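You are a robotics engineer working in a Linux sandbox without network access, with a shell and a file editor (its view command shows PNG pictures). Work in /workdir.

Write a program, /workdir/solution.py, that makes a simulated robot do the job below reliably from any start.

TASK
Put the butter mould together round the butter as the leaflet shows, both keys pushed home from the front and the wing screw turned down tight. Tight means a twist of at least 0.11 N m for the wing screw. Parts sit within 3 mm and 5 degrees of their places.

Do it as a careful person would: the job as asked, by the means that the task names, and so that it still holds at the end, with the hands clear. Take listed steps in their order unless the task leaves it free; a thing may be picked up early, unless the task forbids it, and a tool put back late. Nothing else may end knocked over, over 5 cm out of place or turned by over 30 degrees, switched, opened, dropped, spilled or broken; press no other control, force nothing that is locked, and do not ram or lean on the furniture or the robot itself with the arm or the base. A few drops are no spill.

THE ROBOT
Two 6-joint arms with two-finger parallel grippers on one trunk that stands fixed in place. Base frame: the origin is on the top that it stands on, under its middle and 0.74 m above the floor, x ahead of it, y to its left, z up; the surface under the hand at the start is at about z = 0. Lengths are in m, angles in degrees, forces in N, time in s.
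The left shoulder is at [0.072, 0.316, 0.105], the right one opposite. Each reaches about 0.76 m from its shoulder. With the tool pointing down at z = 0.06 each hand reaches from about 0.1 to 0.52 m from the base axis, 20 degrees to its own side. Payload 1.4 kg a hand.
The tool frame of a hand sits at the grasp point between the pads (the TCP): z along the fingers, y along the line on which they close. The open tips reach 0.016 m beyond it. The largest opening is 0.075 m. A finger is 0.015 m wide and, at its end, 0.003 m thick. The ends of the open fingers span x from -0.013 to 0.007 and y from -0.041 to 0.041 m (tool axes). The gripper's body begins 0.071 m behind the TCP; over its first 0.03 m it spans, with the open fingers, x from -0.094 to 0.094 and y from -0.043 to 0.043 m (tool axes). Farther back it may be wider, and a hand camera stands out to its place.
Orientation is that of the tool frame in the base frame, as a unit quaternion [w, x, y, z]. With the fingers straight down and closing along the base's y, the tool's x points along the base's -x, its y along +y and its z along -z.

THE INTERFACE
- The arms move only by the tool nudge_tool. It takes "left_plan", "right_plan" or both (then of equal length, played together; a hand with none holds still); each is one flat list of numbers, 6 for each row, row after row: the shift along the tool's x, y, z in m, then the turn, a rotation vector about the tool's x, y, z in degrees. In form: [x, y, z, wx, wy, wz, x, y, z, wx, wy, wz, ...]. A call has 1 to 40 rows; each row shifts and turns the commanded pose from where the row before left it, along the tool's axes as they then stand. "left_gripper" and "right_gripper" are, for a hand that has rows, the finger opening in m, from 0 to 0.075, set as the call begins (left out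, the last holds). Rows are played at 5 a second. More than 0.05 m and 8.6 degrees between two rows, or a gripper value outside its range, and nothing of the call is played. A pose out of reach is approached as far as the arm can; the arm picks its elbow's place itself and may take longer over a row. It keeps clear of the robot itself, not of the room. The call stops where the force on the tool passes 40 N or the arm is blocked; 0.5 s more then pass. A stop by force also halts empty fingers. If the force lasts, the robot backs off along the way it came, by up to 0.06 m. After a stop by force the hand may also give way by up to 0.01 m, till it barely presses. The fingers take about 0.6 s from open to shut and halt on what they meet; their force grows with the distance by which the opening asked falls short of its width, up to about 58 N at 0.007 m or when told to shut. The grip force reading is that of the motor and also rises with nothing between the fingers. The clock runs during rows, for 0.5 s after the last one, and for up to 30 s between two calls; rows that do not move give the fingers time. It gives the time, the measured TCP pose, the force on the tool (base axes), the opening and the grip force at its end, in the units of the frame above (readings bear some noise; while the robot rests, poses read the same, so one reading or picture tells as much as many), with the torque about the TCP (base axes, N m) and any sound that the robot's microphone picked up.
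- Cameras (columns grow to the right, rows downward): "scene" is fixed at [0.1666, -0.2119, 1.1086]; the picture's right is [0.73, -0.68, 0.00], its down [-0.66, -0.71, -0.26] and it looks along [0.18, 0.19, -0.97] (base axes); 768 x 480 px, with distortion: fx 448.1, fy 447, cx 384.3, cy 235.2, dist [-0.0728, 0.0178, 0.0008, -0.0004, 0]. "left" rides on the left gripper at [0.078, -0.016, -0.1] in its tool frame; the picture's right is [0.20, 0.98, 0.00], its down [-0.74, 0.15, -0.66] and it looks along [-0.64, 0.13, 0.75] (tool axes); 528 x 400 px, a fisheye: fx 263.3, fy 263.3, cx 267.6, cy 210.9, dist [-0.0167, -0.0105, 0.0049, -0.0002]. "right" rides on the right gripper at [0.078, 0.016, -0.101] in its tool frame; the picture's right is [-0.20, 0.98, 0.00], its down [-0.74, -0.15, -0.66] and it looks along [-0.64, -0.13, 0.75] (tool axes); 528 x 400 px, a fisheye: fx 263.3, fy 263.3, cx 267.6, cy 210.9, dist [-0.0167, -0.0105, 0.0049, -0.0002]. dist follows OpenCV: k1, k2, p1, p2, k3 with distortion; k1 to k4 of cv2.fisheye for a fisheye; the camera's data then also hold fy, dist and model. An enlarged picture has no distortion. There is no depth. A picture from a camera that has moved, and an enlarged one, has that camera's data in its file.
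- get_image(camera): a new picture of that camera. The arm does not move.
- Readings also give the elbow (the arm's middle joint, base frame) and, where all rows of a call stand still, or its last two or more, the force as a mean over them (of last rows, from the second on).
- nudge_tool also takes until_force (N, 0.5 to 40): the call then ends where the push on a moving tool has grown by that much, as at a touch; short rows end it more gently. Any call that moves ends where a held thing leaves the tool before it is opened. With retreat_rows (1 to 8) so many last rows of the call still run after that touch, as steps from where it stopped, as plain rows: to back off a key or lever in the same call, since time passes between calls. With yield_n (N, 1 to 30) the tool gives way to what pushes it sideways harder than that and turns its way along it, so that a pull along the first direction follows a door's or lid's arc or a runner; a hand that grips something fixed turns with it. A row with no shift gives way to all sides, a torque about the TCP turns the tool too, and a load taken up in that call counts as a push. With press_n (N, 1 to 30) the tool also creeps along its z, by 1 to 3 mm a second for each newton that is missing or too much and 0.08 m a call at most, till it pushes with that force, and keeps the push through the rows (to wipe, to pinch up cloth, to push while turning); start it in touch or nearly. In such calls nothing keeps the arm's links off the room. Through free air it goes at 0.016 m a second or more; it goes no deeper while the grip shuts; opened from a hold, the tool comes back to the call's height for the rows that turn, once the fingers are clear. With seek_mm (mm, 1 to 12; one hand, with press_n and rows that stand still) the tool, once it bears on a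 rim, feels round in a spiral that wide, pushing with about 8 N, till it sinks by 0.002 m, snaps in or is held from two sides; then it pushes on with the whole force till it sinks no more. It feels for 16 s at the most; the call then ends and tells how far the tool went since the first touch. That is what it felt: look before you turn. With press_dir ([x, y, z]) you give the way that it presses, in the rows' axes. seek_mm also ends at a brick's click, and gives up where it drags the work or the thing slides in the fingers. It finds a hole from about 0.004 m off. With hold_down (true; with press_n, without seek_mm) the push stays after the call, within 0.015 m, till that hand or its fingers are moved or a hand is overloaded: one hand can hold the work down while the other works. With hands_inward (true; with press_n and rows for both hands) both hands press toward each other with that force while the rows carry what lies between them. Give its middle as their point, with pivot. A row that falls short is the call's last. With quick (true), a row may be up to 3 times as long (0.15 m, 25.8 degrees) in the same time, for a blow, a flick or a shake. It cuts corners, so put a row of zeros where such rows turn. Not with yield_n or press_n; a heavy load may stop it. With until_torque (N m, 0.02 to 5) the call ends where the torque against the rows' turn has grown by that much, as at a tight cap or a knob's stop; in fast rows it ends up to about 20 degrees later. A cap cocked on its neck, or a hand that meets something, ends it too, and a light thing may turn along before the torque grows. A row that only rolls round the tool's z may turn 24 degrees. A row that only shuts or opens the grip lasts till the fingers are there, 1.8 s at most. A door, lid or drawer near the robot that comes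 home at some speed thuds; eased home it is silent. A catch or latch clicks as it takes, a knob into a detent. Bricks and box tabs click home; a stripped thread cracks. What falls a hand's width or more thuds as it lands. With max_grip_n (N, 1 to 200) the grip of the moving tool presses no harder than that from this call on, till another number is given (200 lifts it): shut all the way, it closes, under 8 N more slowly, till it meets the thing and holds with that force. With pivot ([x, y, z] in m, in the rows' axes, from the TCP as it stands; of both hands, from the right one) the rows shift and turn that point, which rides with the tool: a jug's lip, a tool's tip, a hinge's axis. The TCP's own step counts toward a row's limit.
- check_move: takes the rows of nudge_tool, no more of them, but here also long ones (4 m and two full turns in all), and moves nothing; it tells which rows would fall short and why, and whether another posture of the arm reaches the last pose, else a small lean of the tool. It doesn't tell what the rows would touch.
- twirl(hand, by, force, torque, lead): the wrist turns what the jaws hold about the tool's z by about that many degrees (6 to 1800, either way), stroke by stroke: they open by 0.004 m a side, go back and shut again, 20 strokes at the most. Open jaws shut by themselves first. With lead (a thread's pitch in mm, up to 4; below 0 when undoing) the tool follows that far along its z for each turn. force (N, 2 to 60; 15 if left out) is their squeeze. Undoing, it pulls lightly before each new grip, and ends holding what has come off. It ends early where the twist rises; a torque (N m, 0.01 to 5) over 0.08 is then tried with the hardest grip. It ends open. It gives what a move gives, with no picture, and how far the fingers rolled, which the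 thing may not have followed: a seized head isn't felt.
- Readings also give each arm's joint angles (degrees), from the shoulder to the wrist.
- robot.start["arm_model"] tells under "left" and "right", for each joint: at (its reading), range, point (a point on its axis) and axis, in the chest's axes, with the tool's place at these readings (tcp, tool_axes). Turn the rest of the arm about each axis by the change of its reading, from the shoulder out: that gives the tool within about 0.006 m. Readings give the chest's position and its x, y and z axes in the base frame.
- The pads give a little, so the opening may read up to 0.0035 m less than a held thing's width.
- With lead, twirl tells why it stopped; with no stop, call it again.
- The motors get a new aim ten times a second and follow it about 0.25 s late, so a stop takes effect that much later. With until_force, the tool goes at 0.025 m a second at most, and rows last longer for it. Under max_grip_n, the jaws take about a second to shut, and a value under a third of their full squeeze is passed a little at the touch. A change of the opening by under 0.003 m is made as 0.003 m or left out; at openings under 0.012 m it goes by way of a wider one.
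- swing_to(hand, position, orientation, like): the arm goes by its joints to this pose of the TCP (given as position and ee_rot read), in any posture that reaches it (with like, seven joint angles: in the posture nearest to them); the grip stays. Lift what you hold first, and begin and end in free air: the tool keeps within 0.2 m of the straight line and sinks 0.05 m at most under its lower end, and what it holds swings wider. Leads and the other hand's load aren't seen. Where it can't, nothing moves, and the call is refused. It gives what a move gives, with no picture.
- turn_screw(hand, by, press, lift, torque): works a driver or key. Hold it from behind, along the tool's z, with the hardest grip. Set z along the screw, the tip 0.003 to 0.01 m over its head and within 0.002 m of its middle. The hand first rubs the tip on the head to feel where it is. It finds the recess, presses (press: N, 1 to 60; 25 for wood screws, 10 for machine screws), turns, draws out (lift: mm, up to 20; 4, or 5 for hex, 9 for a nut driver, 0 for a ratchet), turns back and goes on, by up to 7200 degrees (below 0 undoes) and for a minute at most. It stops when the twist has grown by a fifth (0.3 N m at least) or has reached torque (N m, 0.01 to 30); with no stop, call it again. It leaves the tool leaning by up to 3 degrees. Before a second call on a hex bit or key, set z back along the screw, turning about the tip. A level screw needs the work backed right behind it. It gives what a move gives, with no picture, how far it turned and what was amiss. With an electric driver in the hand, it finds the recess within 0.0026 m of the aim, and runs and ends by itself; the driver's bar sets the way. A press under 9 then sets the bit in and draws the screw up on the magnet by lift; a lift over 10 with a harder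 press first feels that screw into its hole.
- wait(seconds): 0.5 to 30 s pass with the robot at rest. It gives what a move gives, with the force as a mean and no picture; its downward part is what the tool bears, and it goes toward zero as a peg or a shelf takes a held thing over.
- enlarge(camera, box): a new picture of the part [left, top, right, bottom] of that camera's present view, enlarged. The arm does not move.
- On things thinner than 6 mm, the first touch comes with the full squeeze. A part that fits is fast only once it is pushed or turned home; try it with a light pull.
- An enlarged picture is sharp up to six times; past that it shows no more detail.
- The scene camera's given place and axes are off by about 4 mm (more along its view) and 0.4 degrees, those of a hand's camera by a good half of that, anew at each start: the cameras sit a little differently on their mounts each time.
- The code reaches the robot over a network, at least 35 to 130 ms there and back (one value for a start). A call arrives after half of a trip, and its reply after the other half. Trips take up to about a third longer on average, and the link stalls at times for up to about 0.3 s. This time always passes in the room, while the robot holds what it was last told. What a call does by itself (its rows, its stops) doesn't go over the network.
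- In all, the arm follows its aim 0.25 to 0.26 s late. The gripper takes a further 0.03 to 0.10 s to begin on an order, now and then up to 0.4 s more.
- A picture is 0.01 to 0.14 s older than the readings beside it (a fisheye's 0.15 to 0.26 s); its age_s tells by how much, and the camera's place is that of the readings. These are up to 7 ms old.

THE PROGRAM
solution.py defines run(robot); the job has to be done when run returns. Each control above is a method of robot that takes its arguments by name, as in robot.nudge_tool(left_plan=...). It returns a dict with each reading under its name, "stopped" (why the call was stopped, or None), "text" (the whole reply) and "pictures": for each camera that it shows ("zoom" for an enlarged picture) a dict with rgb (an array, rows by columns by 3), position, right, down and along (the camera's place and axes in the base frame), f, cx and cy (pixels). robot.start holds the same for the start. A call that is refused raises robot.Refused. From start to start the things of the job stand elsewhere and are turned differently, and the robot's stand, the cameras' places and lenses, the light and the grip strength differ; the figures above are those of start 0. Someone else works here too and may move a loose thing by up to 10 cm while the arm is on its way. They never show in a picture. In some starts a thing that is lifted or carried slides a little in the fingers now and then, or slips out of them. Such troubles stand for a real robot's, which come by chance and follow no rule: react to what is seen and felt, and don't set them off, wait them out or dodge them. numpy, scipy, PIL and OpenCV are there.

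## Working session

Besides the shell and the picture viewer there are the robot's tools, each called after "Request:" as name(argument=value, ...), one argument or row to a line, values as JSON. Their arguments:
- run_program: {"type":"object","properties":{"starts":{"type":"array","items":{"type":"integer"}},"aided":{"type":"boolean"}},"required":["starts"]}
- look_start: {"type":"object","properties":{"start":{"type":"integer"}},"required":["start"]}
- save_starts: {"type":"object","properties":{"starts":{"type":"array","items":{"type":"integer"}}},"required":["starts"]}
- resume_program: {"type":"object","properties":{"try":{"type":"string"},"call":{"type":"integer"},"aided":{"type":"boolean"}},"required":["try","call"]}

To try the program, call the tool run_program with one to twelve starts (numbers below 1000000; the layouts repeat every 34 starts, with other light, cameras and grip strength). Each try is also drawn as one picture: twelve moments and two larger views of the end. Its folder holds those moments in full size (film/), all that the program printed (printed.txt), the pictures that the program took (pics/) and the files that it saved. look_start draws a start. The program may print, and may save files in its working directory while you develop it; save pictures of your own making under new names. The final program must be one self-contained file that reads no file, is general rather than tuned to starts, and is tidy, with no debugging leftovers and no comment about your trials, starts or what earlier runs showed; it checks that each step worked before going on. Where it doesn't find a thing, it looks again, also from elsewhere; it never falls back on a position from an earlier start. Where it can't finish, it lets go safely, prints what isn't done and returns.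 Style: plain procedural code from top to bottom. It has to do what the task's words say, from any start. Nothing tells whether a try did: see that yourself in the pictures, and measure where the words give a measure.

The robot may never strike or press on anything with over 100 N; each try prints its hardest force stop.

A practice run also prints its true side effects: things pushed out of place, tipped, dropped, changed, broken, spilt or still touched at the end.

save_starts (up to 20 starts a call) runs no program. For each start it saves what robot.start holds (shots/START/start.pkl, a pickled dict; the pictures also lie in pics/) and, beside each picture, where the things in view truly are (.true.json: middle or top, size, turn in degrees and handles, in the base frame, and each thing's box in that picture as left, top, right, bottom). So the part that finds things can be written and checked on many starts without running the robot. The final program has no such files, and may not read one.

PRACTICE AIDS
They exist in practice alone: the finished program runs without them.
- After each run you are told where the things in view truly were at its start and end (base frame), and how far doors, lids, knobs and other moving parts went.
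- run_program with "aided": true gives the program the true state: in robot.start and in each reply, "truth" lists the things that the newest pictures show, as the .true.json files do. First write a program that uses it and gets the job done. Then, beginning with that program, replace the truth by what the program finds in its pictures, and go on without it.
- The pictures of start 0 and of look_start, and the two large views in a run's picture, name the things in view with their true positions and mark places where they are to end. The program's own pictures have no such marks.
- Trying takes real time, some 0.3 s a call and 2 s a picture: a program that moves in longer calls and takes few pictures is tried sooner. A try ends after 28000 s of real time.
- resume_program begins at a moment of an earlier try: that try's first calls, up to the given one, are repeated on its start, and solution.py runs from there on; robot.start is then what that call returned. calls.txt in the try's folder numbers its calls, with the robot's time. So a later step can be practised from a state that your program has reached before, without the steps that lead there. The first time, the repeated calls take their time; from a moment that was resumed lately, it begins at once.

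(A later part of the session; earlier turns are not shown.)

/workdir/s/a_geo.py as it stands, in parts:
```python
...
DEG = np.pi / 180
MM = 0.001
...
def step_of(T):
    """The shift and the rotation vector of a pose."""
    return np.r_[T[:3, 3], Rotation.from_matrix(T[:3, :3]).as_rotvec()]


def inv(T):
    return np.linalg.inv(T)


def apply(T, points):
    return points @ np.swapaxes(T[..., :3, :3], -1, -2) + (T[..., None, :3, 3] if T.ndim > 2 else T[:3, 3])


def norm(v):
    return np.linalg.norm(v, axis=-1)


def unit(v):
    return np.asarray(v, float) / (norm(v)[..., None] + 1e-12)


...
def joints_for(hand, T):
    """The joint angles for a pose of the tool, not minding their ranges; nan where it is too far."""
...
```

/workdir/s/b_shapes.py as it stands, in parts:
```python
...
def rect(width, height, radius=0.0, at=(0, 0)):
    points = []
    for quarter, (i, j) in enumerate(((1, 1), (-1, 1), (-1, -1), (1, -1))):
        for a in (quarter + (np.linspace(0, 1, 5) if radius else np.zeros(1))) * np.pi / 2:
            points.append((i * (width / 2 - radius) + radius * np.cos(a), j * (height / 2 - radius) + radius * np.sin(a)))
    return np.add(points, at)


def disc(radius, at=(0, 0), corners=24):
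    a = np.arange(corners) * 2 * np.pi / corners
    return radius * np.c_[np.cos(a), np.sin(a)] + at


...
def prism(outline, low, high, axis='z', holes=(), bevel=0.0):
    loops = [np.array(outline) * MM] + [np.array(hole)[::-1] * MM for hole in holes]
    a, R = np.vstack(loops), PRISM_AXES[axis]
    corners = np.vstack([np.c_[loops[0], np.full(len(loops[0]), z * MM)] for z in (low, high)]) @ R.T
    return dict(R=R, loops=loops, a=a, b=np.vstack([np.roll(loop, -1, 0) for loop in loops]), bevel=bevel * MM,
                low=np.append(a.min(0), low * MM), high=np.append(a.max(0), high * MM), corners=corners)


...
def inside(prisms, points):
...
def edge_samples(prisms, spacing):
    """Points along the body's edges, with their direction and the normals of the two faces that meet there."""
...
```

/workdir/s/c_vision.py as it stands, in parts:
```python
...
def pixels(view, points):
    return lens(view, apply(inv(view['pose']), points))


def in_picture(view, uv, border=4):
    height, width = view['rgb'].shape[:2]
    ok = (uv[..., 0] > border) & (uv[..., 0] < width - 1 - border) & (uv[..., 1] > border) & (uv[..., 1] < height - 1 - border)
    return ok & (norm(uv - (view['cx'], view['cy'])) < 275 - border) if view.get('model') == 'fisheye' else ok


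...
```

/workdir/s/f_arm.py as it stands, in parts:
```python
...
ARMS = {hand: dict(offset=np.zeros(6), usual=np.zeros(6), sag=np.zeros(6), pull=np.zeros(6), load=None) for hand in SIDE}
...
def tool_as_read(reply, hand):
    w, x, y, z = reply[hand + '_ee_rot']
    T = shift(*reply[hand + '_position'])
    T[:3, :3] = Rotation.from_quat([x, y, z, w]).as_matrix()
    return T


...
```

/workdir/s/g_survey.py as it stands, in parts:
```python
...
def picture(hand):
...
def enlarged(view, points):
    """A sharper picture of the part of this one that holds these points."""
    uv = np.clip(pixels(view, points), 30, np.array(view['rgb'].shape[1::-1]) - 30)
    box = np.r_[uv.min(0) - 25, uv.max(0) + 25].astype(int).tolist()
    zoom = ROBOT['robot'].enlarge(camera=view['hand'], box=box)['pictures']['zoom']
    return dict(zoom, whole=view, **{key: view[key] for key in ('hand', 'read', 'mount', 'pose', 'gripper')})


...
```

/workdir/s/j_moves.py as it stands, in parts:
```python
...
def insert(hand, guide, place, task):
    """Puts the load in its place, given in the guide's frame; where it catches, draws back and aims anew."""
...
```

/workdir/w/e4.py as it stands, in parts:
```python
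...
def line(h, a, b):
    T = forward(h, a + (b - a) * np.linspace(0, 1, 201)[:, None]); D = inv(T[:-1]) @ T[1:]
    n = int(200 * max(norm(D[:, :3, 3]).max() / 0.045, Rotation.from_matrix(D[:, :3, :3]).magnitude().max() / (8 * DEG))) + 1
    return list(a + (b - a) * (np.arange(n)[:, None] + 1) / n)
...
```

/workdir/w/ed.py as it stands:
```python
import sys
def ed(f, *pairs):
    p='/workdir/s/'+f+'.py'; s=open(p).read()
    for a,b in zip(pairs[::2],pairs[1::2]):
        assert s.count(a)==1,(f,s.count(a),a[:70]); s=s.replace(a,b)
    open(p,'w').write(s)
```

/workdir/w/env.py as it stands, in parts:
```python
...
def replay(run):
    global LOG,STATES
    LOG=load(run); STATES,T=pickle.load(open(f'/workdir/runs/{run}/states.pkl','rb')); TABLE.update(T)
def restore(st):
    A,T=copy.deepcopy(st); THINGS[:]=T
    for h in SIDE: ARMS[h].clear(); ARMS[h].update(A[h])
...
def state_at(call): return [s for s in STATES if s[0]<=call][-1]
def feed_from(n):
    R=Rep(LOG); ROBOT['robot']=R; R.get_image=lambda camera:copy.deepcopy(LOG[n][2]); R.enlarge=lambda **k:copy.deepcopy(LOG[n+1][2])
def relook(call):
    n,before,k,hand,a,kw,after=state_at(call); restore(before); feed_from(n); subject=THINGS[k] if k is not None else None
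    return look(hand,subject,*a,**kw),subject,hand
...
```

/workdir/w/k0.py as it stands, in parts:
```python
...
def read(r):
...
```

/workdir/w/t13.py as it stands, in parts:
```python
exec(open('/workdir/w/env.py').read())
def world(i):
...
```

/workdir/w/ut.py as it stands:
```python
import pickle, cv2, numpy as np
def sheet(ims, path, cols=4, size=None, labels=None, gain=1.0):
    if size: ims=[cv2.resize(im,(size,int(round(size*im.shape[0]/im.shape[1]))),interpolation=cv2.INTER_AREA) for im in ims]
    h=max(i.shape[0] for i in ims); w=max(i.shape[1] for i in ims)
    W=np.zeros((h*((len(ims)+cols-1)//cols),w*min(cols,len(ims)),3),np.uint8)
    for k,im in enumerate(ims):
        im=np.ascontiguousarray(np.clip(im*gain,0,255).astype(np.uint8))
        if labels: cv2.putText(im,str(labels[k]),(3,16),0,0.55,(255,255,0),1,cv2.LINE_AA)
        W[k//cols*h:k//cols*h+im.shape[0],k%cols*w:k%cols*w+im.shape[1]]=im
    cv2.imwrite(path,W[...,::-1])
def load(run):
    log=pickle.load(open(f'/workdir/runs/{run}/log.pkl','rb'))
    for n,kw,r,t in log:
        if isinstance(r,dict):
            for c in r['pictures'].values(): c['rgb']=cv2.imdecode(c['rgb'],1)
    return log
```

View /workdir/w/a.png

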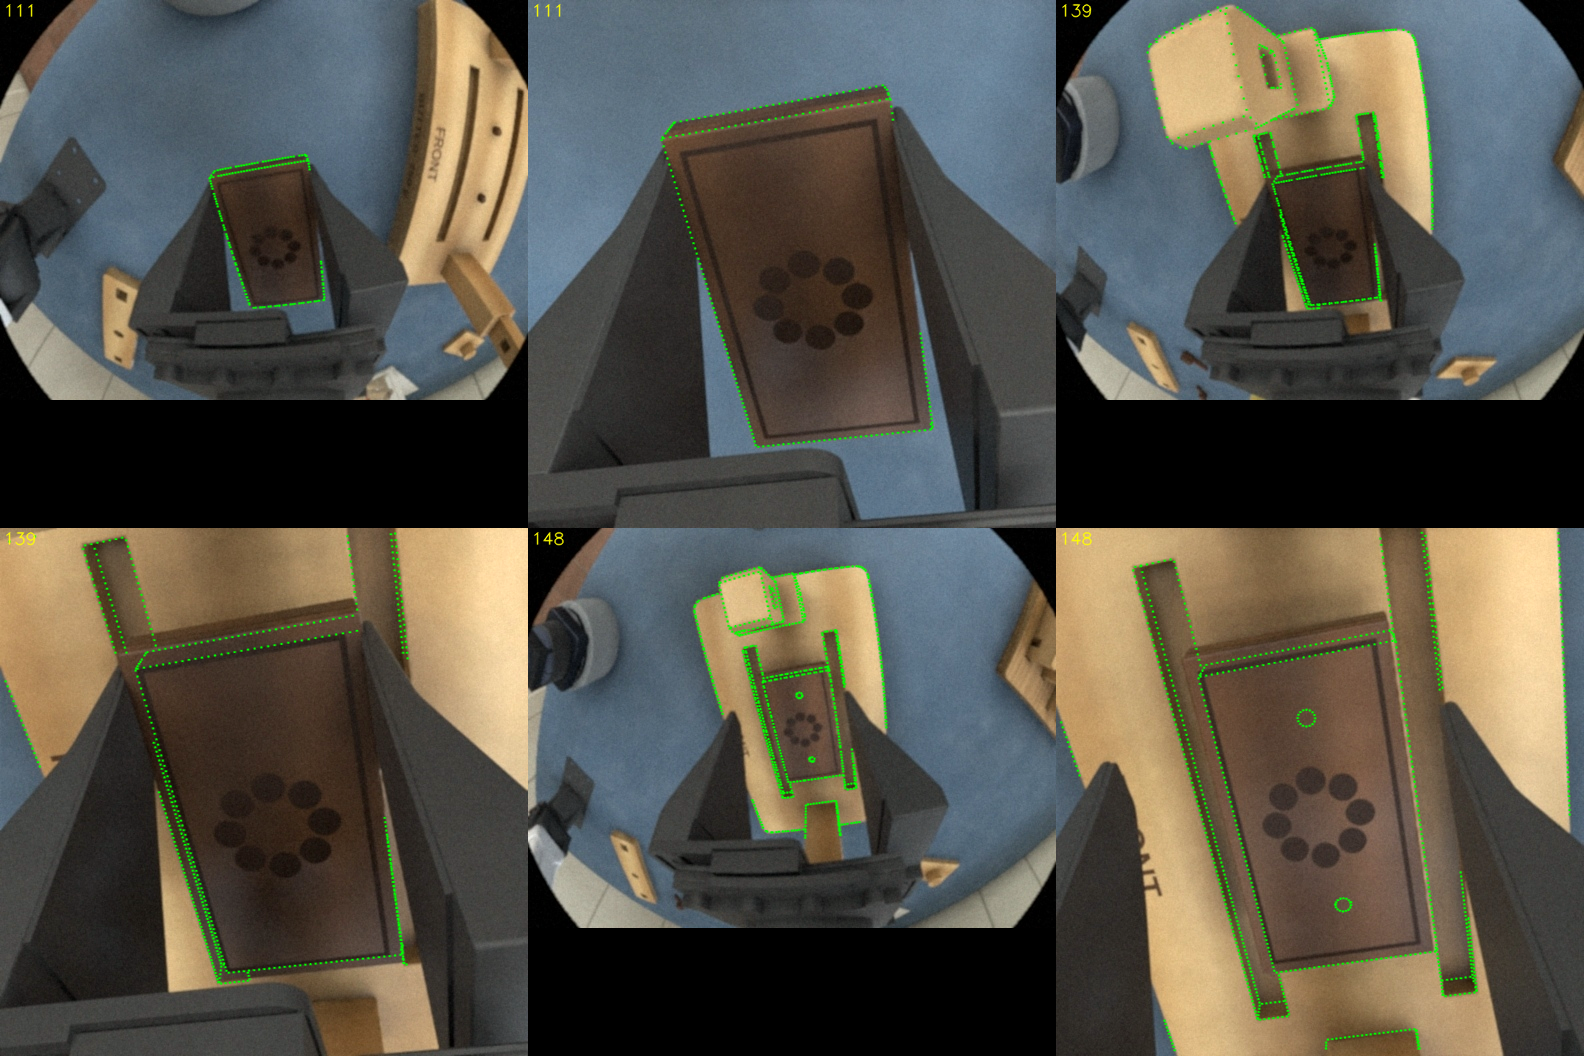

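```bash
cd /workdir; grep -n "STEP pattern" -A0 runs/029_start{0,4,5,6,7,13,17,21,1}/trace.txt >/dev/null; for s in 0 1 4 5 6 7 13 17 21; do grep -B1 -m1 "insert pattern" runs/029_start$s/trace.txt | head -1 | cut -c1-100; done
cat > w/t20.py <<'E'
exec(open('/workdir/w/env.py').read())
import re
ims=[]
for s in (2,0,4,5,6,13):
    run=f'029_start{s}'; replay(run)
    L=open(f'runs/{run}/trace.txt').read().split('\n'); k=[i for i,l in enumerate(L) if 'insert pattern' in l][0]; call=int(L[k].split()[0])
    n,before,k,hand,a,kw,after=state_at(call); restore(after); feed_from(n); v=picture(hand); z=enlarged(v,np.zeros((1,3)))
    ld=ARMS[hand]['load']
    x,y=np.meshgrid(np.arange(-55,55,0.2)+.1,np.arange(-30,30,0.2)+.1)
    uv=np.float32(pixels(z,apply(ld['pose'],np.c_[x.ravel(),y.ravel(),np.full(x.size,12)]*MM))).reshape(x.shape+(2,))
    im=cv2.remap(z['rgb'],uv[...,0],uv[...,1],cv2.INTER_CUBIC); ims.append(im)
    g=np.log(im.astype(float).sum(2)+30)
    py=g[:,125:425].mean(1); px=g[80:220].mean(0)
    def pk(p,c):
        d=np.abs(np.gradient(cv2.GaussianBlur(p[:,None],(0,0),1)[:,0])); return [round(c[i],1) for i in range(1,len(d)-1) if d[i]>d[i-1] and d[i]>=d[i+1] and d[i]>0.012]
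    print(s,'y',[float(v) for v in pk(py,y[:,0]) if abs(v)>17],'x',[float(v) for v in pk(px,x[0]) if abs(v)>40])
sheet(ims,'w/a.png',2,gain=1.8)
E
python3 w/t20.py
```

```text
  68   look l | load m0.87/293 slip [-0.5  0.3  1.1] [-0.1  0.6  0.3]
  88   look l | load m0.69/281 slip [ 3.7 -0.1 -3. ] [ 0.2  5.9 -0.5]
  79   look r | load m0.75/289 slip [ 0.9 -0.  -0.8] [ 0.1 -2.7  0.1]
  95   look r | load m0.89/279 slip [ 0.4 -0.2  0.8] [-0.   0.3  0.4]
 107   look l | load m0.81/281 slip [-2.3  0.1 -6.2] [0.1 1.6 0.2]
 154   look l | load m0.85/263 slip [-0.1  0.2  0.5] [-0.   0.1  0.1]
 106   look l | load m0.80/295 slip [3.9 0.1 1.2] [-0.1  3.6 -0.3]
  65   look l | load m0.80/287 slip [-2.7 -0.  -6.5] [0.1 1.5 0.2]
  71   look l | load m0.89/288 slip [1.  0.2 0.4] [-0.1 -0.1  0. ]
2 y [-28.9, -28.1, -27.1, -25.7, -22.5, -21.3, 21.1, 22.5, 25.7, 27.5] x [-51.9, -50.1, -48.9, -48.1, -44.9, -43.5, 44.3, 45.5, 48.5, 51.1]
0 y [-29.1, -26.7, -25.9, -25.1, -22.5, -21.1, 21.3, 22.7, 25.7, 26.7, 27.5, 28.7] x [-51.9, -50.1, -48.9, -48.1, -44.9, -43.5, 44.1, 45.5, 48.5, 51.5]
4 y [-27.1, -26.1, -22.7, -21.3, 21.3, 22.7, 25.9] x [-51.5, -48.1, -46.7, 44.3, 45.7, 48.9, 49.5, 50.3, 51.9]
5 y [-28.1, -26.7, -25.9, -22.5, -21.1, 21.1, 22.5, 25.7, 26.5, 28.3, 29.5] x [-54.5, -49.3, -48.5, -47.7, -45.5, -44.1, 43.5, 44.9, 48.1, 48.9, 50.1, 52.1]
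6 y [-28.9, -25.7, -24.9, -24.1, -17.9, 20.7, 22.3, 25.3, 25.9, 26.7, 27.7, 28.7] x [-54.1, -53.1, -52.1, -50.9, -50.1, -48.5, 42.9, 44.5, 47.9, 48.5, 49.7, 51.9]
13 y [-29.3, -26.9, -25.9, -22.7, -21.3, 21.1, 22.5, 25.7, 27.1, 28.1] x [-48.5, -45.5, -44.1, 43.5, 44.7, 48.1, 48.9, 49.3, 49.9, 50.7]
```

View /workdir/w/a.png

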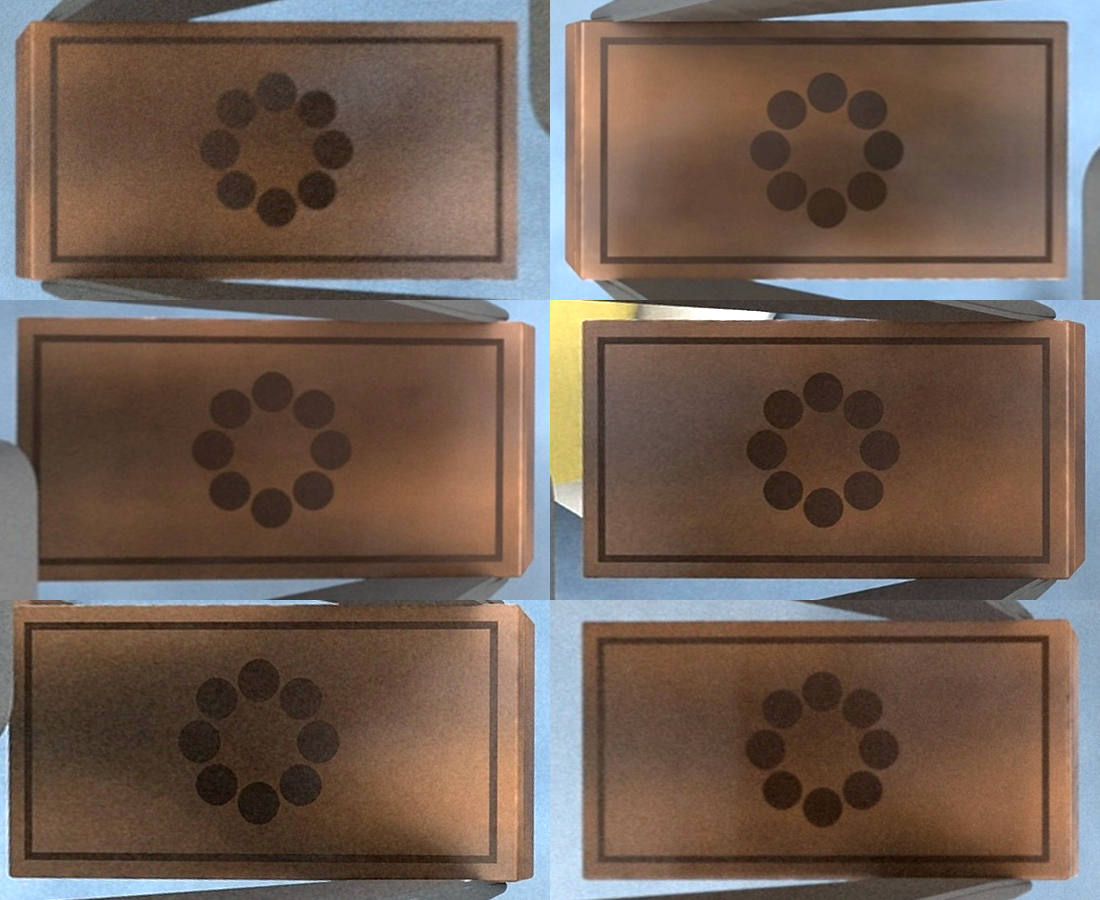

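```bash
cd /workdir; python3 - <<'E'
import sys; sys.path.insert(0,'w')
from ed import ed
ed('b_shapes', '''def shape(colour, prisms, spacing=1.5 * MM):
    corners = np.vstack([pr['corners'] for pr in prisms])
    low, high = corners.min(0), corners.max(0)
    body = np.random.default_rng(0).uniform(low + MM, high - MM, (1500, 3))
    return dict(edge_samples(prisms, spacing), colour=colour, prisms=prisms, corners=corners, low=low, high=high, body=body[inside(prisms, body)][:48])


def wire(corners):
    """A shape that is only a line, such as an outline that is always seen from the same side."""
    corners = np.array(corners) * MM
    points = np.vstack([np.linspace(a, b, int(norm(b - a) / (0.5 * MM)), endpoint=False) for a, b in zip(corners, corners[1:])])
    normals = np.tile((0, 0, 1.0), (len(points), 1))
    return dict(points=points, along=unit(np.diff(points, axis=0, append=corners[-1:])), n1=normals, n2=normals, outward=normals,
                bevel=np.zeros(len(points)), smooth=np.zeros(len(points), bool), colour='robot')
''', '''def wire(corners):
    """Edge samples along a line, such as a printed one or an outline that is always seen from the same side."""
    corners = np.array(corners) * MM
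    points = np.vstack([np.linspace(a, b, int(norm(b - a) / (0.5 * MM)), endpoint=False) for a, b in zip(corners, corners[1:])])
    normals = np.tile((0, 0, 1.0), (len(points), 1))
    return dict(points=points, along=unit(np.diff(points, axis=0, append=corners[-1:])), n1=normals, n2=normals, outward=normals,
                bevel=np.zeros(len(points)), smooth=np.zeros(len(points), bool))


def shape(colour, prisms, spacing=1.5 * MM, printed=()):
    """A body, with the outlines of what is printed on its top; these count only in close pictures."""
    corners = np.vstack([pr['corners'] for pr in prisms])
    low, high = corners.min(0), corners.max(0)
    body = np.random.default_rng(0).uniform(low + MM, high - MM, (1500, 3))
    lines = [edge_samples(prisms, spacing)] + [wire([(x, y, high[2] / MM) for x, y in np.vstack([loop, loop[0]])]) for loop in printed]
    edges = {key: np.concatenate([line[key] for line in lines]) for key in lines[0]}
    return dict(edges, printed=np.arange(len(edges['points'])) >= len(lines[0]['points']), colour=colour, prisms=prisms, corners=corners,
                low=low, high=high, body=body[inside(prisms, body)][:48])
''',
"""'pattern': shape('walnut', [prism(rect(98, 52), 0, 12, bevel=1)]),""",
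"""'pattern': shape('walnut', [prism(rect(98, 52), 0, 12, bevel=1)], printed=[rect(90.4, 45.1), rect(87.6, 42.4)] + [disc(3.95, at, 16) for at in disc(11.5, corners=8)]),""",
"""FINGER = wire([(6.3, 17.2, -35.2), (6.2, 7.2, -11.2), (6.2, 2.3, 16.1), (5.2, 0, 15.8), (-5.2, 0, 15.8), (-17, 0, 2.7), (-30.2, 0, -16.2)])""",
"""FINGER = dict(wire([(6.3, 17.2, -35.2), (6.2, 7.2, -11.2), (6.2, 2.3, 16.1), (5.2, 0, 15.8), (-5.2, 0, 15.8), (-17, 0, 2.7), (-30.2, 0, -16.2)]),
              colour='robot', printed=np.False_)""")
ed('c_vision', """    i = np.flatnonzero(spaced & (rim | ~(body['smooth'] | (body['colour'] == 'butter'))) & in_picture(view, uv))
""", """    too_fine = body['printed'] & (view['f'] * MM < 2.5 * norm(to_eye))
    i = np.flatnonzero(spaced & (rim | ~(body['smooth'] | (body['colour'] == 'butter'))) & ~too_fine & in_picture(view, uv))
""")
E
cat > w/t21.py <<'E'
exec(open('/workdir/w/env.py').read())
for s in (2,8,10,0,1,4,5,6,7,13,17,21):
    run=f'029_start{s}'; replay(run)
    L=open(f'runs/{run}/trace.txt').read().split('\n'); k=[i for i,l in enumerate(L) if 'insert pattern' in l][0]; call=int(L[k].split()[0])
    views,sub,hand=relook(call); a=ARMS[hand]; old=state_at(call)[1][0][hand]['held']; d=step_of(inv(old)@a['held']); d2=step_of(inv(old)@state_at(call)[-1][0][hand]['held'])
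    print(s,round(a['load']['match'],2),a['load']['edges'],np.round(d[:3]/MM,1),np.round(d[3:]/DEG,1),'was',np.round(d2[:3]/MM,1),np.round(d2[3:]/DEG,1))
E
python3 w/t21.py
for s in 13 17; do echo == $s; grep -n -B8 -A10 -m1 "TROUBLE" runs/029_start$s/trace.txt | cut -c1-150| cut -d- -f2-; done; for s in 0 1 4 5 6 7 21; do echo == $s; grep -E "TROUBLE|STOPPED|SOUND|REFUSED|search|found|lettering" runs/029_start$s/trace.txt | cut -c1-150 | head -14; done
```

```text
2 0.9 1684 [ 0.2 -0.2  0.3] [ 0.1  0.1 -0.2] was [ 0.  -0.2  0.1] [ 0.   0.1 -0.2]
8 0.93 1715 [-5.8  0.4  0.2] [-0.1 -4.3  0.6] was [ 2.1  0.  -8.1] [-0.1 -5.7  0.2]
10 0.91 1679 [-0.2 -0.4 -0.8] [ 0.2  0.2 -0.5] was [  6.5  -0.  -10. ] [ 0.1 -0.  -0.3]
0 0.91 1679 [-0.4  0.3  1.4] [-0.3  0.9  0.3] was [-0.5  0.3  1.1] [-0.1  0.6  0.3]
1 0.91 1605 [ 4.  -0.8 -0.7] [-0.1  3.7 -1.4] was [ 3.7 -0.1 -3. ] [ 0.2  5.9 -0.5]
4 0.9 1633 [ 0.3 -0.1  0. ] [-0.1  0.2  0.4] was [ 0.9 -0.  -0.8] [ 0.1 -2.7  0.1]
5 0.93 1676 [ 0.2 -0.2  0.8] [-0.3  0.2  0.4] was [ 0.4 -0.2  0.8] [-0.   0.3  0.4]
6 0.91 1675 [ 0.2 -0.4  1.9] [-0.   0.1  0.5] was [-2.3  0.1 -6.2] [0.1 1.6 0.2]
7 0.91 1658 [0.  0.2 0.8] [-0.1  0.2  0.1] was [-0.1  0.2  0.5] [-0.   0.1  0.1]
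13 0.91 1718 [3.8 0.  1.5] [ 0.   3.1 -0.4] was [3.9 0.1 1.2] [-0.1  3.6 -0.3]
17 0.92 1670 [-0.2 -0.5  1.6] [ 0.  -0.   0.5] was [-2.7 -0.  -6.5] [0.1 1.5 0.2]
21 0.89 1666 [1.1 0.2 0.6] [-0.3 -0.2 -0. ] was [1.  0.2 0.4] [-0.1 -0.1  0. ]
== 13
 437   look l base m0.72/592 shift [0.1 0.1 0.5] | load m0.75/431 off [ 1.  -0.  16.1] [ 0.  -0.2  0. ]
 440   look l base m0.74/595 shift [0.4 0.1 0.7] | load m0.74/431 off [-0.   0.4 15.9] [-0.1  0.1 -0. ]
 442   feed [-0.3 -0.6 -1.1]
 444   look l base m0.78/577 shift [-0.4  0.7  0.4] | load m0.64/309 off [-0.  -0.8  1.4] [ 1.2 -0.1 -0.1]
 449   look l press m0.75/361 shift [-0.1  0.5 -0.8] at (0.2,0.0,76.4,-180.0)
 449 STEP bridge bar
 449 pick left bar (187.6,184.6,0.0,-90.7) grip [ 0.  0. 18.] tilt 16 lean 0
 452   look l bar m0.91/508 shift [ 1.7  0.3 -1.3]
165: 454 TROUBLE play the left arm stopped: left hand out of reach, approached as far as the arm can
 454 STEP recover
 456 STEP bridge bar+
 456 pick left bar (187.7,185.3,0.0,-91.0) grip [ 0.  0. 18.] tilt 16 lean 0
 459   look l bar m0.90/510 shift [ 2.4  0.  -0.9]
 461 TROUBLE play the left arm stopped: left hand out of reach, approached as far as the arm can
 461 STEP recover+
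 463 STEP bridge bar++
 463 pick left bar (187.6,185.6,0.0,-90.9) grip [ 0.  0. 18.] tilt 16 lean 0
 466   look l bar m0.90/504 shift [ 2.3  0.1 -1.1]
 468 TROUBLE play the left arm stopped: left hand out of reach, approached as far as the arm can
== 17
 279   look l end m0.85/225 shift [-0.7  1.3 -0.5] at (54.9,-0.5,32.4,90.4)
 279 STEP second end board
 279 pick left end (308.3,473.3,5.0,-84.5) grip [ 0.  0. 51.] tilt 0 lean 0
 282   look l end m0.74/334 shift [-1.6  1.9 -0.1]
 285   look l end m0.75/374 shift [-0.5  1.6 -0.5]
 288   look l end m0.71/377 shift [-0.1  1.4 -0.6]
 290   gap 9.0
 292 STOPPED stopped in row 4 (left hand): the held thing left the tool; the commanded pose is now the measured one
109: 293 TROUBLE play the left arm stopped: stopped in row 4 (left hand): the held thing left the tool; the commanded pose is now the measured one
 293 STEP recover
 295 search end
 322   found None 12
 322 TROUBLE refind the end cannot be found
 322 STEP recover+
 322 search end
 350   found None 12
 350 TROUBLE refind the end cannot be found
 350 STEP recover++
 350 search end
== 0
  27 lettering -0.175
 453 TROUBLE fit_part the pressing block does not sit in its place
== 1
  27 lettering 0.195
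 286 TROUBLE insert the back side does not go in
 564 TROUBLE fetch no hand can take the bar to a free spot
 566 TROUBLE fetch no hand can take the bar to a free spot
 566 TROUBLE fetch no hand can take the bar to a free spot
 566 TROUBLE fetch no hand can take the bar to a free spot
 566 TROUBLE fetch no hand can take the bar to a free spot
 566 TROUBLE fetch no hand can take the bar to a free spot
== 4
  27 lettering 0.168
== 5
  27 lettering 0.168
 494 TROUBLE pick the key is not where it was
 496 search key
 501   found ('(270.1,-273.6,0.0,-61.9)', np.float64(0.78)) 2
 573 TROUBLE fit_part the second key does not sit in its place
 905 TROUBLE tighten the wing screw binds before it is down
== 6
  27 lettering 0.194
  34 TROUBLE drag the base is not where it was
  36 search base
  40   found ('(471.7,308.2,0.0,-86.8)', np.float64(0.89)) 2
== 7
  27 lettering -0.152
  38 STOPPED stopped in row 3 (left hand): the held thing left the tool; the commanded pose is now the measured one
  39 TROUBLE play the left arm stopped: stopped in row 3 (left hand): the held thing left the tool; the commanded pose is now the measured one
  41 search bar
  46   found ('(183.4,115.5,0.0,66.7)', np.float64(0.87)) 2
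 127 STOPPED stopped in row 3 (left hand): the held thing left the tool; the commanded pose is now the measured one
 128 TROUBLE play the left arm stopped: stopped in row 3 (left hand): the held thing left the tool; the commanded pose is now the measured one
 130 search pattern
 135   found ('(390.9,99.5,0.0,-91.2)', np.float64(0.87)) 2
 381 TROUBLE insert the front side does not go in
 470 TROUBLE insert the front side does not go in
 727 TROUBLE fetch no hand can take the key to a free spot
 727 TROUBLE fetch no hand can take the key to a free spot
 727 TROUBLE fetch no hand can take the key to a free spot
== 21
  27 lettering 0.155
 395 TROUBLE pick the press is not where it was
 397 search press
 402   found ('(521.1,12.5,0.0,-144.4)', np.float64(0.83)) 2
 635 TROUBLE insert the bridge bar does not go in
 784 TROUBLE insert the bridge bar does not go in
 919 TROUBLE insert the bridge bar does not go in
1081 TROUBLE insert the bridge bar does not go in
1252 TROUBLE insert the bridge bar does not go in
1418 TROUBLE insert the bridge bar does not go in
```

```bash
cd /workdir; cat > w/t22.py <<'E'
exec(open('/workdir/w/env.py').read())
for run,call in (('029_start13',454),('029_start8',None)):
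    log=load(run)
    calls=[call] if call else [i for i,l in enumerate(log) if isinstance(l[2],dict) and any('out of reach' in k for k in l[2])][:3]
    for c in calls:
        n,kw,r,t=log[c]; h='left' if 'left_plan' in kw else 'right'
        print(run,c,{k:v for k,v in r.items() if 'reach' in k}, r[h+'_position'], r[h+'_joint angles'], len(kw[h+'_plan'])//6)
        print([l for l in r['text'].split('\n') if 'reach' in l])
        print(' q', joints_for(h,tool_as_read(r,h))/DEG)
E
python3 w/t22.py; grep -n -m3 -B6 "out of reach" runs/029_start8/trace.txt | cut -c1-150 | head -30
```

```text
140- 376 STEP recover++
141- 377 search group
142- 382   found ('(325.3,236.2,0.0,-66.8)', np.float64(0.75)) 2
143- 382 STEP butter++
144- 382 set_down (325.3,236.2,43.9,53.2)
145- 384 REFUSED swing_to it found no way there; nothing moved
146: 384 TROUBLE play the left arm stopped: left hand out of reach, approached as far as the arm can
147- 384 STEP recover+++
148- 385 STEP butter+++
149- 385 set_down (325.3,236.2,43.9,53.2)
150: 387 TROUBLE play the left arm stopped: left hand out of reach, approached as far as the arm can
151- 387 STEP recover++++
152- 388 STEP butter++++
153- 388 set_down (325.3,236.2,43.9,53.2)
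154- 390 REFUSED swing_to it found no way there; nothing moved
155: 390 TROUBLE play the left arm stopped: left hand out of reach, approached as far as the arm canTraceback (most recent call last):
  File "/workdir/w/t22.py", line 7, in <module>
    print(run,c,{k:v for k,v in r.items() if 'reach' in k}, r[h+'_position'], r[h+'_joint angles'], len(kw[h+'_plan'])//6)
                                                                                                        ~~^^^^^^^^^^^
KeyError: 'right_plan'
```

```bash
cd /workdir; awk '/STEP bridge bar/{c++} c==1' runs/029_start21/trace.txt | cut -c1-140 | grep -v "^ *[0-9]*   look . bar" | head -70
```

```text
 458 STEP bridge bar
 458 pick left bar (569.4,369.5,0.0,-2.4) grip [ 0.  0. 18.] tilt -35 lean 0
 466   gap 53.5
 470   look l | load m0.76/373 slip [-2.6  0.1  0.2] [0.2 0.2 0.1]
 470 insert bridge bar
 473   look l base m0.84/88 shift [-3.6  4.2  1.3] | load m0.69/373 off [-4.5 41.8 55.5] [-0.1  0.8 -0.3]
 476   look l base m0.76/57 shift [ 0.6 -0.1  0.5] | load m0.69/379 off [-0.5 45.7 59.3] [0.4 0.2 0.1]
 480   look l base m0.81/96 shift [-0.5  0.4  1.2] | load m0.69/368 off [-2.2 44.5 44.8] [-0.2  0.2 -0. ]
 483   look l base m0.83/93 shift [ 0.9 -0.4 -0.7] | load m0.70/375 off [ 1.6 44.3 43.8] [ 0.  -0.1 -0.1]
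 486   look l base m0.76/60 shift [ 0.1 -0.3  0.2] | load m0.70/380 off [ 0.5 46.6 44.4] [ 0.3 -0.   0.1]
 489   look l base m0.81/95 shift [-1.1  0.6  1.5] | load m0.68/367 off [-2.7 44.2 46.5] [-0.5  0.1  0.3]
 492   look l base m0.85/92 shift [-0.   0.3  0.4] | load m0.69/368 off [ 0.6 43.9 45.2] [-0.1 -0.3 -0.1]
 495   look l base m0.75/64 shift [ 0.5 -0.4  0.3] | load m0.69/378 off [ 0.9 46.9 45.8] [ 0.4 -0.1 -0.1]
 507   feed [ 0.5  1.8 -3. ]
 509   look l base m0.62/308 shift [ 1.8 -0.9 -1.4] | load m0.81/199 off [ 0.4 -0.5  2. ] [-0.6 -0.5  0.1]
 513   look l base m0.83/93 shift [-1.5  1.7  0.8] | load m0.68/367 off [-2.3 44.8 44. ] [-0.4  0.5 -0.2]
 516   look l base m0.82/96 shift [-0.5  0.5  0.9] | load m0.67/370 off [-0.9 44.3 45.6] [-0.2 -0.1  0.2]
 519   look l base m0.82/96 shift [0.1 0.3 1. ] | load m0.70/370 off [-1.5 45.3 45. ] [-0.2  0.1 -0.1]
 522   look l base m0.82/99 shift [ 1.  -0.6 -0.8] | load m0.70/368 off [ 2.1 45.3 45.2] [-0.1 -0.4  0.2]
 525   look l base m0.83/90 shift [-0.2  0.7  0.2] | load m0.70/370 off [-0.4 44.4 45.9] [ 0.   0.3 -0.2]
 528   look l base m0.76/61 shift [ 0.5 -0.4  0.1] | load m0.70/371 off [ 0.5 45.6 44.3] [ 0.2  0.  -0.1]
 533   feed [ 0.2 -0.6 -6.7]
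 537   look l base m0.83/97 shift [0.  0.3 0.1] | load m0.69/373 off [ 1.  45.2 45.3] [-0.2 -0.1 -0.1]
 549   feed [ 1.4  1.1 -2.2]
 551   look l base m0.60/303 shift [ 1.9 -1.  -0.5] | load m0.80/197 off [ 0.4 -0.3  1.9] [-0.1 -0.3  0.1]
 555   look l base m0.84/95 shift [-0.7  1.4  0.2] | load m0.70/370 off [-0.7 45.6 44.8] [-0.1  0.2 -0.2]
 558   look l base m0.83/95 shift [-0.4  0.2  0.5] | load m0.68/369 off [-0.  44.2 45.4] [-0.5  0.3  0.2]
 561   look l base m0.84/94 shift [-0.2  0.5  0.5] | load m0.68/373 off [-0.2 45.  46.2] [-0.4 -0.  -0.1]
 573   feed [-0.3  1.4 -1.7]
 575   look l base m0.63/307 shift [ 1.7 -0.9 -0.1] | load m0.78/193 off [-0.2  0.4  1.8] [-0.6 -0.5  0.1]
 579   look l base m0.85/94 shift [-1.3  1.6  1. ] | load m0.68/374 off [-1.2 44.1 44.9] [ 0.   0.  -0.1]
 582   look l base m0.83/99 shift [ 0.7  0.2 -0.2] | load m0.70/372 off [ 1.  46.3 45. ] [-0.3  0.1  0.1]
 585   look l base m0.86/95 shift [ 0.2 -0.1 -0. ] | load m0.69/368 off [ 1.4 45.1 45.5] [-0.1 -0.1 -0.1]
 588   look l base m0.82/97 shift [-0.5  0.1  0.7] | load m0.68/372 off [-1.8 44.  44.9] [0.1 0.3 0.2]
 591   look l base m0.83/99 shift [-0.5  0.2  1.2] | load m0.68/376 off [-1.7 44.6 45. ] [ 0.1 -0.1  0.2]
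 594   look l base m0.82/86 shift [ 0.9  0.1 -0.2] | load m0.70/369 off [ 0.2 45.9 44.7] [ 0.1 -0.2 -0.2]
 601   feed [ 0.7 -0.3 -4. ]
 605   look l base m0.83/91 shift [ 0.6  0.3 -0.4] | load m0.70/366 off [-0.4 46.  44.2] [ 0.   0.1 -0.2]
 608   look l base m0.84/93 shift [ 0.3  0.4 -0.2] | load m0.69/373 off [ 1.4 45.4 44.7] [-0.4  0.  -0.1]
 611   look l base m0.85/98 shift [-0.3 -0.   0.6] | load m0.69/369 off [-1.1 44.6 45.4] [ 0.2  0.1 -0. ]
 614   look l base m0.83/97 shift [ 0.7  0.1 -0.3] | load m0.69/371 off [ 1.4 45.5 45.1] [-0.3 -0.2 -0.1]
 617   look l base m0.84/96 shift [-0.4  0.5  0.4] | load m0.68/369 off [-0.3 43.7 45.1] [0.1 0.3 0. ]
 620   look l base m0.76/63 shift [ 0.6 -0.4  0. ] | load m0.70/367 off [ 1.2 46.1 46.1] [ 0.1 -0.4 -0.1]
 632   feed [-0.2  1.4 -2.2]
 634   look l base m0.67/312 shift [ 1.2 -0.8 -0.2] | load m0.78/192 off [-0.4  0.3  1.8] [-0.4 -0.6 -0. ]
 635 TROUBLE insert the bridge bar does not go in
 635 STEP recover+
```

```bash
cd /workdir; awk '/STEP back side/{c++} c>=1' runs/029_start1/trace.txt | awk '/STEP front side/{exit} {print}' | cut -c1-130 | grep -E -B1 -A1 "feed|pick|STEP|slip" | grep -v "^--"| head -60; echo; awk '/STEP front side/{c++} c>=1' runs/029_start7/trace.txt | awk '/STEP first end/{exit} {print}' | cut -c1-130 | grep -E -B1 -A1 "feed|pick|STEP|slip" | grep -v "^--" | head -50
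```

```text
 177 STEP back side
 177 pick left side (409.5,454.3,5.0,-95.0) grip [68.  0. 56.] tilt 0 lean 0
 180   look l side m0.79/406 shift [ 1.  -0.4 -4.5]
 185   gap 9.2
 189   look l | load m0.73/126 slip [-1.   0.2  0.5] [ 0.2  0.3 -0. ]
 189 insert back side
 205   look l base m0.74/727 shift [-0.8  0.2 -0.8] | load m0.73/125 off [ 0.3  0.3 11.4] [ 0.3 -0.2  0.2]
 207   feed [-0.7 -0.7 -0.4]
 209   look l base m0.71/701 shift [-0.9  0.6 -0.6] | load m0.69/91 off [-1.3 -0.2  2.7] [-0.   1.1  0.2]
 225   look l base m0.73/732 shift [-0.4  0.5 -0.6] | load m0.71/130 off [ 0.2 -0.2 12. ] [-0.2 -0.4  0.1]
 227   feed [-0.4 -0.2 -0.8]
 229   look l base m0.72/724 shift [-0.5  0.3 -0.8] | load m0.73/98 off [-1.3  0.3  2.4] [-0.   0.9 -0.1]
 248   look l base m0.71/765 shift [ 0.2  0.1 -0.4] | load m0.75/129 off [-0.1 -0.9 11.6] [-0.2 -0.1  0. ]
 250   feed [-0.9  0.1 -0.5]
 252   look l base m0.71/725 shift [-0.8  0.7 -0.5] | load m0.69/96 off [-0.5  0.5  2.5] [ 0.   1.  -0.1]
 259   look l base m0.74/718 shift [ 0.1  0.3 -0.4] | load m0.70/127 off [-0.1  1.4 11.7] [-0.1 -0.1 -0.2]
 261   feed [ 0.4 -0.7 -1.2]
 263   look l base m0.72/710 shift [-0.7  0.6 -0.6] | load m0.70/96 off [-1.3  0.9  3. ] [ 0.   1.1 -0.1]
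 270   look l base m0.75/729 shift [ 0.3 -0.  -0.6] | load m0.74/127 off [-0.1  1.7 12.2] [-0.1  0.1  0.1]
 272   feed [ 1.  -1.6 -0.8]
 274   look l base m0.73/706 shift [-0.   0.  -0.4] | load m0.70/96 off [-1.   0.8  2.6] [-0.3  0.9 -0. ]
 281   look l base m0.75/720 shift [-0.1 -0.2 -0.6] | load m0.71/129 off [-0.9  1.7 11.8] [-0.   0.2  0. ]
 283   feed [ 0.9 -0.2 -7.3]
 285   look l base m0.74/699 shift [-0.5  0.6 -0.5] | load m0.69/127 off [-0.1  0.8  8.5] [-0.2  0.4  0. ]
 286 TROUBLE insert the back side does not go in
 286 STEP recover
 287 STEP back side+
 287 insert back side
 303   look l base m0.74/711 shift [ 0.3  0.7 -0.1] | load m0.70/126 off [-0.2  0.2 11.1] [-0.2  0.1 -0. ]
 305   feed [ 0.1  0.2 -1.1]
 307   look l base m0.72/718 shift [ 0.   0.2 -0.8] | load m0.73/95 off [-1.2  0.4  2.7] [-0.1  1.2 -0.1]
 326   look l base m0.74/722 shift [-0.   0.4 -0.8] | load m0.71/127 off [-0.2  1.2 12.5] [-0.1  0.2 -0. ]
 328   feed [ 0.4  0.2 -7.7]
 330   look l base m0.72/698 shift [-1.1  0.7 -0.4] | load m0.72/128 off [1.8 0.7 8. ] [ 0.2 -0.6 -0. ]
 337   look l base m0.72/764 shift [ 0.2  0.2 -0.7] | load m0.73/127 off [ 0.6 -0.8 10.9] [ 0.  -0.1 -0. ]
 339   feed [-0.4  0.5 -1.6]
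 341   look l base m0.70/774 shift [-0.   0.2 -0.6] | load m0.73/96 off [-1.1  0.6  3.5] [ 0.4  1.2 -0.2]
 348   look l base m0.74/730 shift [-0.   0.4 -0.5] | load m0.74/128 off [-0.7  1.8 12.5] [ 0.1 -0.2  0. ]
 350   feed [ 0.6 -0.1 -1.1]
 352   look l base m0.72/708 shift [-0.2 -0.2 -0.8] | load m0.72/99 off [-0.6  1.   2.2] [ 0.1  0.6 -0.2]

 269 STEP front side
 269 pick left side (513.9,407.6,5.0,-94.9) grip [-68.   0.  56.] tilt 8 lean 0
 272   look l side m0.69/263 shift [ 1.6 -0.6 -3.7]
 280   gap 9.3
 284   look l | load m0.66/100 slip [-0.3 -0.3 -7.4] [-0.1  1.  -0.1]
 284 insert front side
 315   look l base m0.65/709 shift [ 1.3 -0.2  0.9] | load m0.69/95 off [-0.3  0.2 12.3] [ 0.1 -0.1 -0. ]
 317   feed [ 0.7 -0.4  0.1]
 319   look l base m0.63/698 shift [ 1.4 -0.5  1.1] | load m0.64/88 off [2.  0.1 2.4] [ 0.3 -0.9 -0.1]
 332   look l base m0.63/710 shift [ 1.2 -0.4  1.2] | load m0.67/94 off [-0.4  0.5 11.9] [-0.1  0.1  0. ]
 334   feed [ 0.2 -0.8 -4.7]
 336   look l base m0.65/729 shift [0.3 0.1 1.2] | load m0.65/94 off [-0.7 -0.3  6.6] [-0.1 -0.   0.1]
 343   look l base m0.64/699 shift [ 1.3 -0.1  0.7] | load m0.66/93 off [ 0.5 -1.2 11.8] [-0.1  0.1 -0. ]
 345   feed [-0.2  0.3 -0.8]
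 347   look l base m0.62/696 shift [1.  0.2 0.9] | load m0.63/97 off [ 2.7 -0.   3.2] [ 0.4 -0.7 -0.1]
 354   look l base m0.63/706 shift [ 1.6 -0.1  0.8] | load m0.68/93 off [-0.5  0.9 11.9] [-0.1  0.1  0.1]
 356   feed [ 0.6 -0.8 -4.4]
 358   look l base m0.66/689 shift [ 0.7 -0.   1.1] | load m0.68/92 off [-0.6  0.6  6.4] [ 0.  -0.  -0.2]
 362   look l base m0.63/664 shift [ 2.4 -1.   0.5] | load m0.63/95 off [ 0.1  3.7 12.6] [ 0.  -0.1 -0.1]
 364   feed [-0.2 -0.7 -4.9]
 366   look l base m0.65/672 shift [0.7 0.5 1. ] | load m0.67/97 off [-0.6  2.5  6.6] [ 0.   0.2 -0.1]
 376   look l base m0.63/704 shift [ 1.4 -0.3  0.9] | load m0.66/93 off [-0.7  1.2 12.6] [ 0.3  0.1 -0. ]
 378   feed [ 1.   0.3 -0.7]
 380   look l base m0.64/701 shift [1.5 0.4 1.2] | load m0.67/93 off [ 1.6 -0.   3.2] [ 0.2 -0.7 -0.3]
 381 TROUBLE insert the front side does not go in
 381 STEP recover++
 382 STEP front side+
 382 insert front side
 410   look l base m0.63/709 shift [ 1.7 -1.4  0.4] | load m0.68/99 off [-0.   0.9 12. ] [ 0.1  0.1 -0. ]
 412   feed [ 0.9 -0.8 -1.2]
 414   look l base m0.64/696 shift [ 1.3 -0.2  1.4] | load m0.63/79 off [ 1.  -0.6  3.5] [-0.1 -0.5  0.2]
 421   look l base m0.64/712 shift [ 1.2 -0.6  1.2] | load m0.67/94 off [-0.3 -0.4 11.7] [-0.2  0.1  0.1]
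 423   feed [ 1.  -1.1 -5. ]
 425   look l base m0.66/728 shift [ 0.4 -0.   1.3] | load m0.64/98 off [-0.7 -0.8  7. ] [-0.  -0.1  0.1]
 432   look l base m0.64/698 shift [ 1.5 -0.1  0.6] | load m0.65/99 off [ 0.1 -0.9 11.6] [ 0.1  0.1 -0.2]
 434   feed [ 0.3 -0.1 -1.2]
 436   look l base m0.64/700 shift [ 1.2 -0.3  1.2] | load m0.60/82 off [ 2.5 -0.5  3.4] [ 0.1 -0.7  0.1]
 440   look l base m0.63/704 shift [ 1.8 -0.5  1. ] | load m0.68/93 off [-0.4  1.7 11.6] [-0.1  0.2  0. ]
 442   feed [-0.4 -1.1 -5. ]
 444   look l base m0.65/688 shift [1.2 1.1 0.8] | load m0.70/95 off [-0.4  0.6  6.4] [ 0.1  0.  -0.3]
 451   look l base m0.62/674 shift [ 1.2 -0.3  1.2] | load m0.65/100 off [ 0.2  3.1 11.6] [-0.1 -0.  -0. ]
 453   feed [ 0.4 -0.6 -4.7]
 455   look l base m0.65/679 shift [0.2 0.5 1.4] | load m0.68/98 off [-0.6  2.1  6.6] [-0.1  0.1  0. ]
 465   look l base m0.62/698 shift [ 1.4 -0.3  0.9] | load m0.66/100 off [-0.6  1.5 12.5] [ 0.1  0.2 -0.1]
 467   feed [ 1.  -0.7 -5.2]
 469   look l base m0.66/724 shift [0.6 0.1 1.1] | load m0.70/94 off [-0.7  0.5  7. ] [ 0.2 -0.   0.1]
 470 TROUBLE insert the front side does not go in
 470 STEP recover+++
 471 STEP front side++
 471 insert front side
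```

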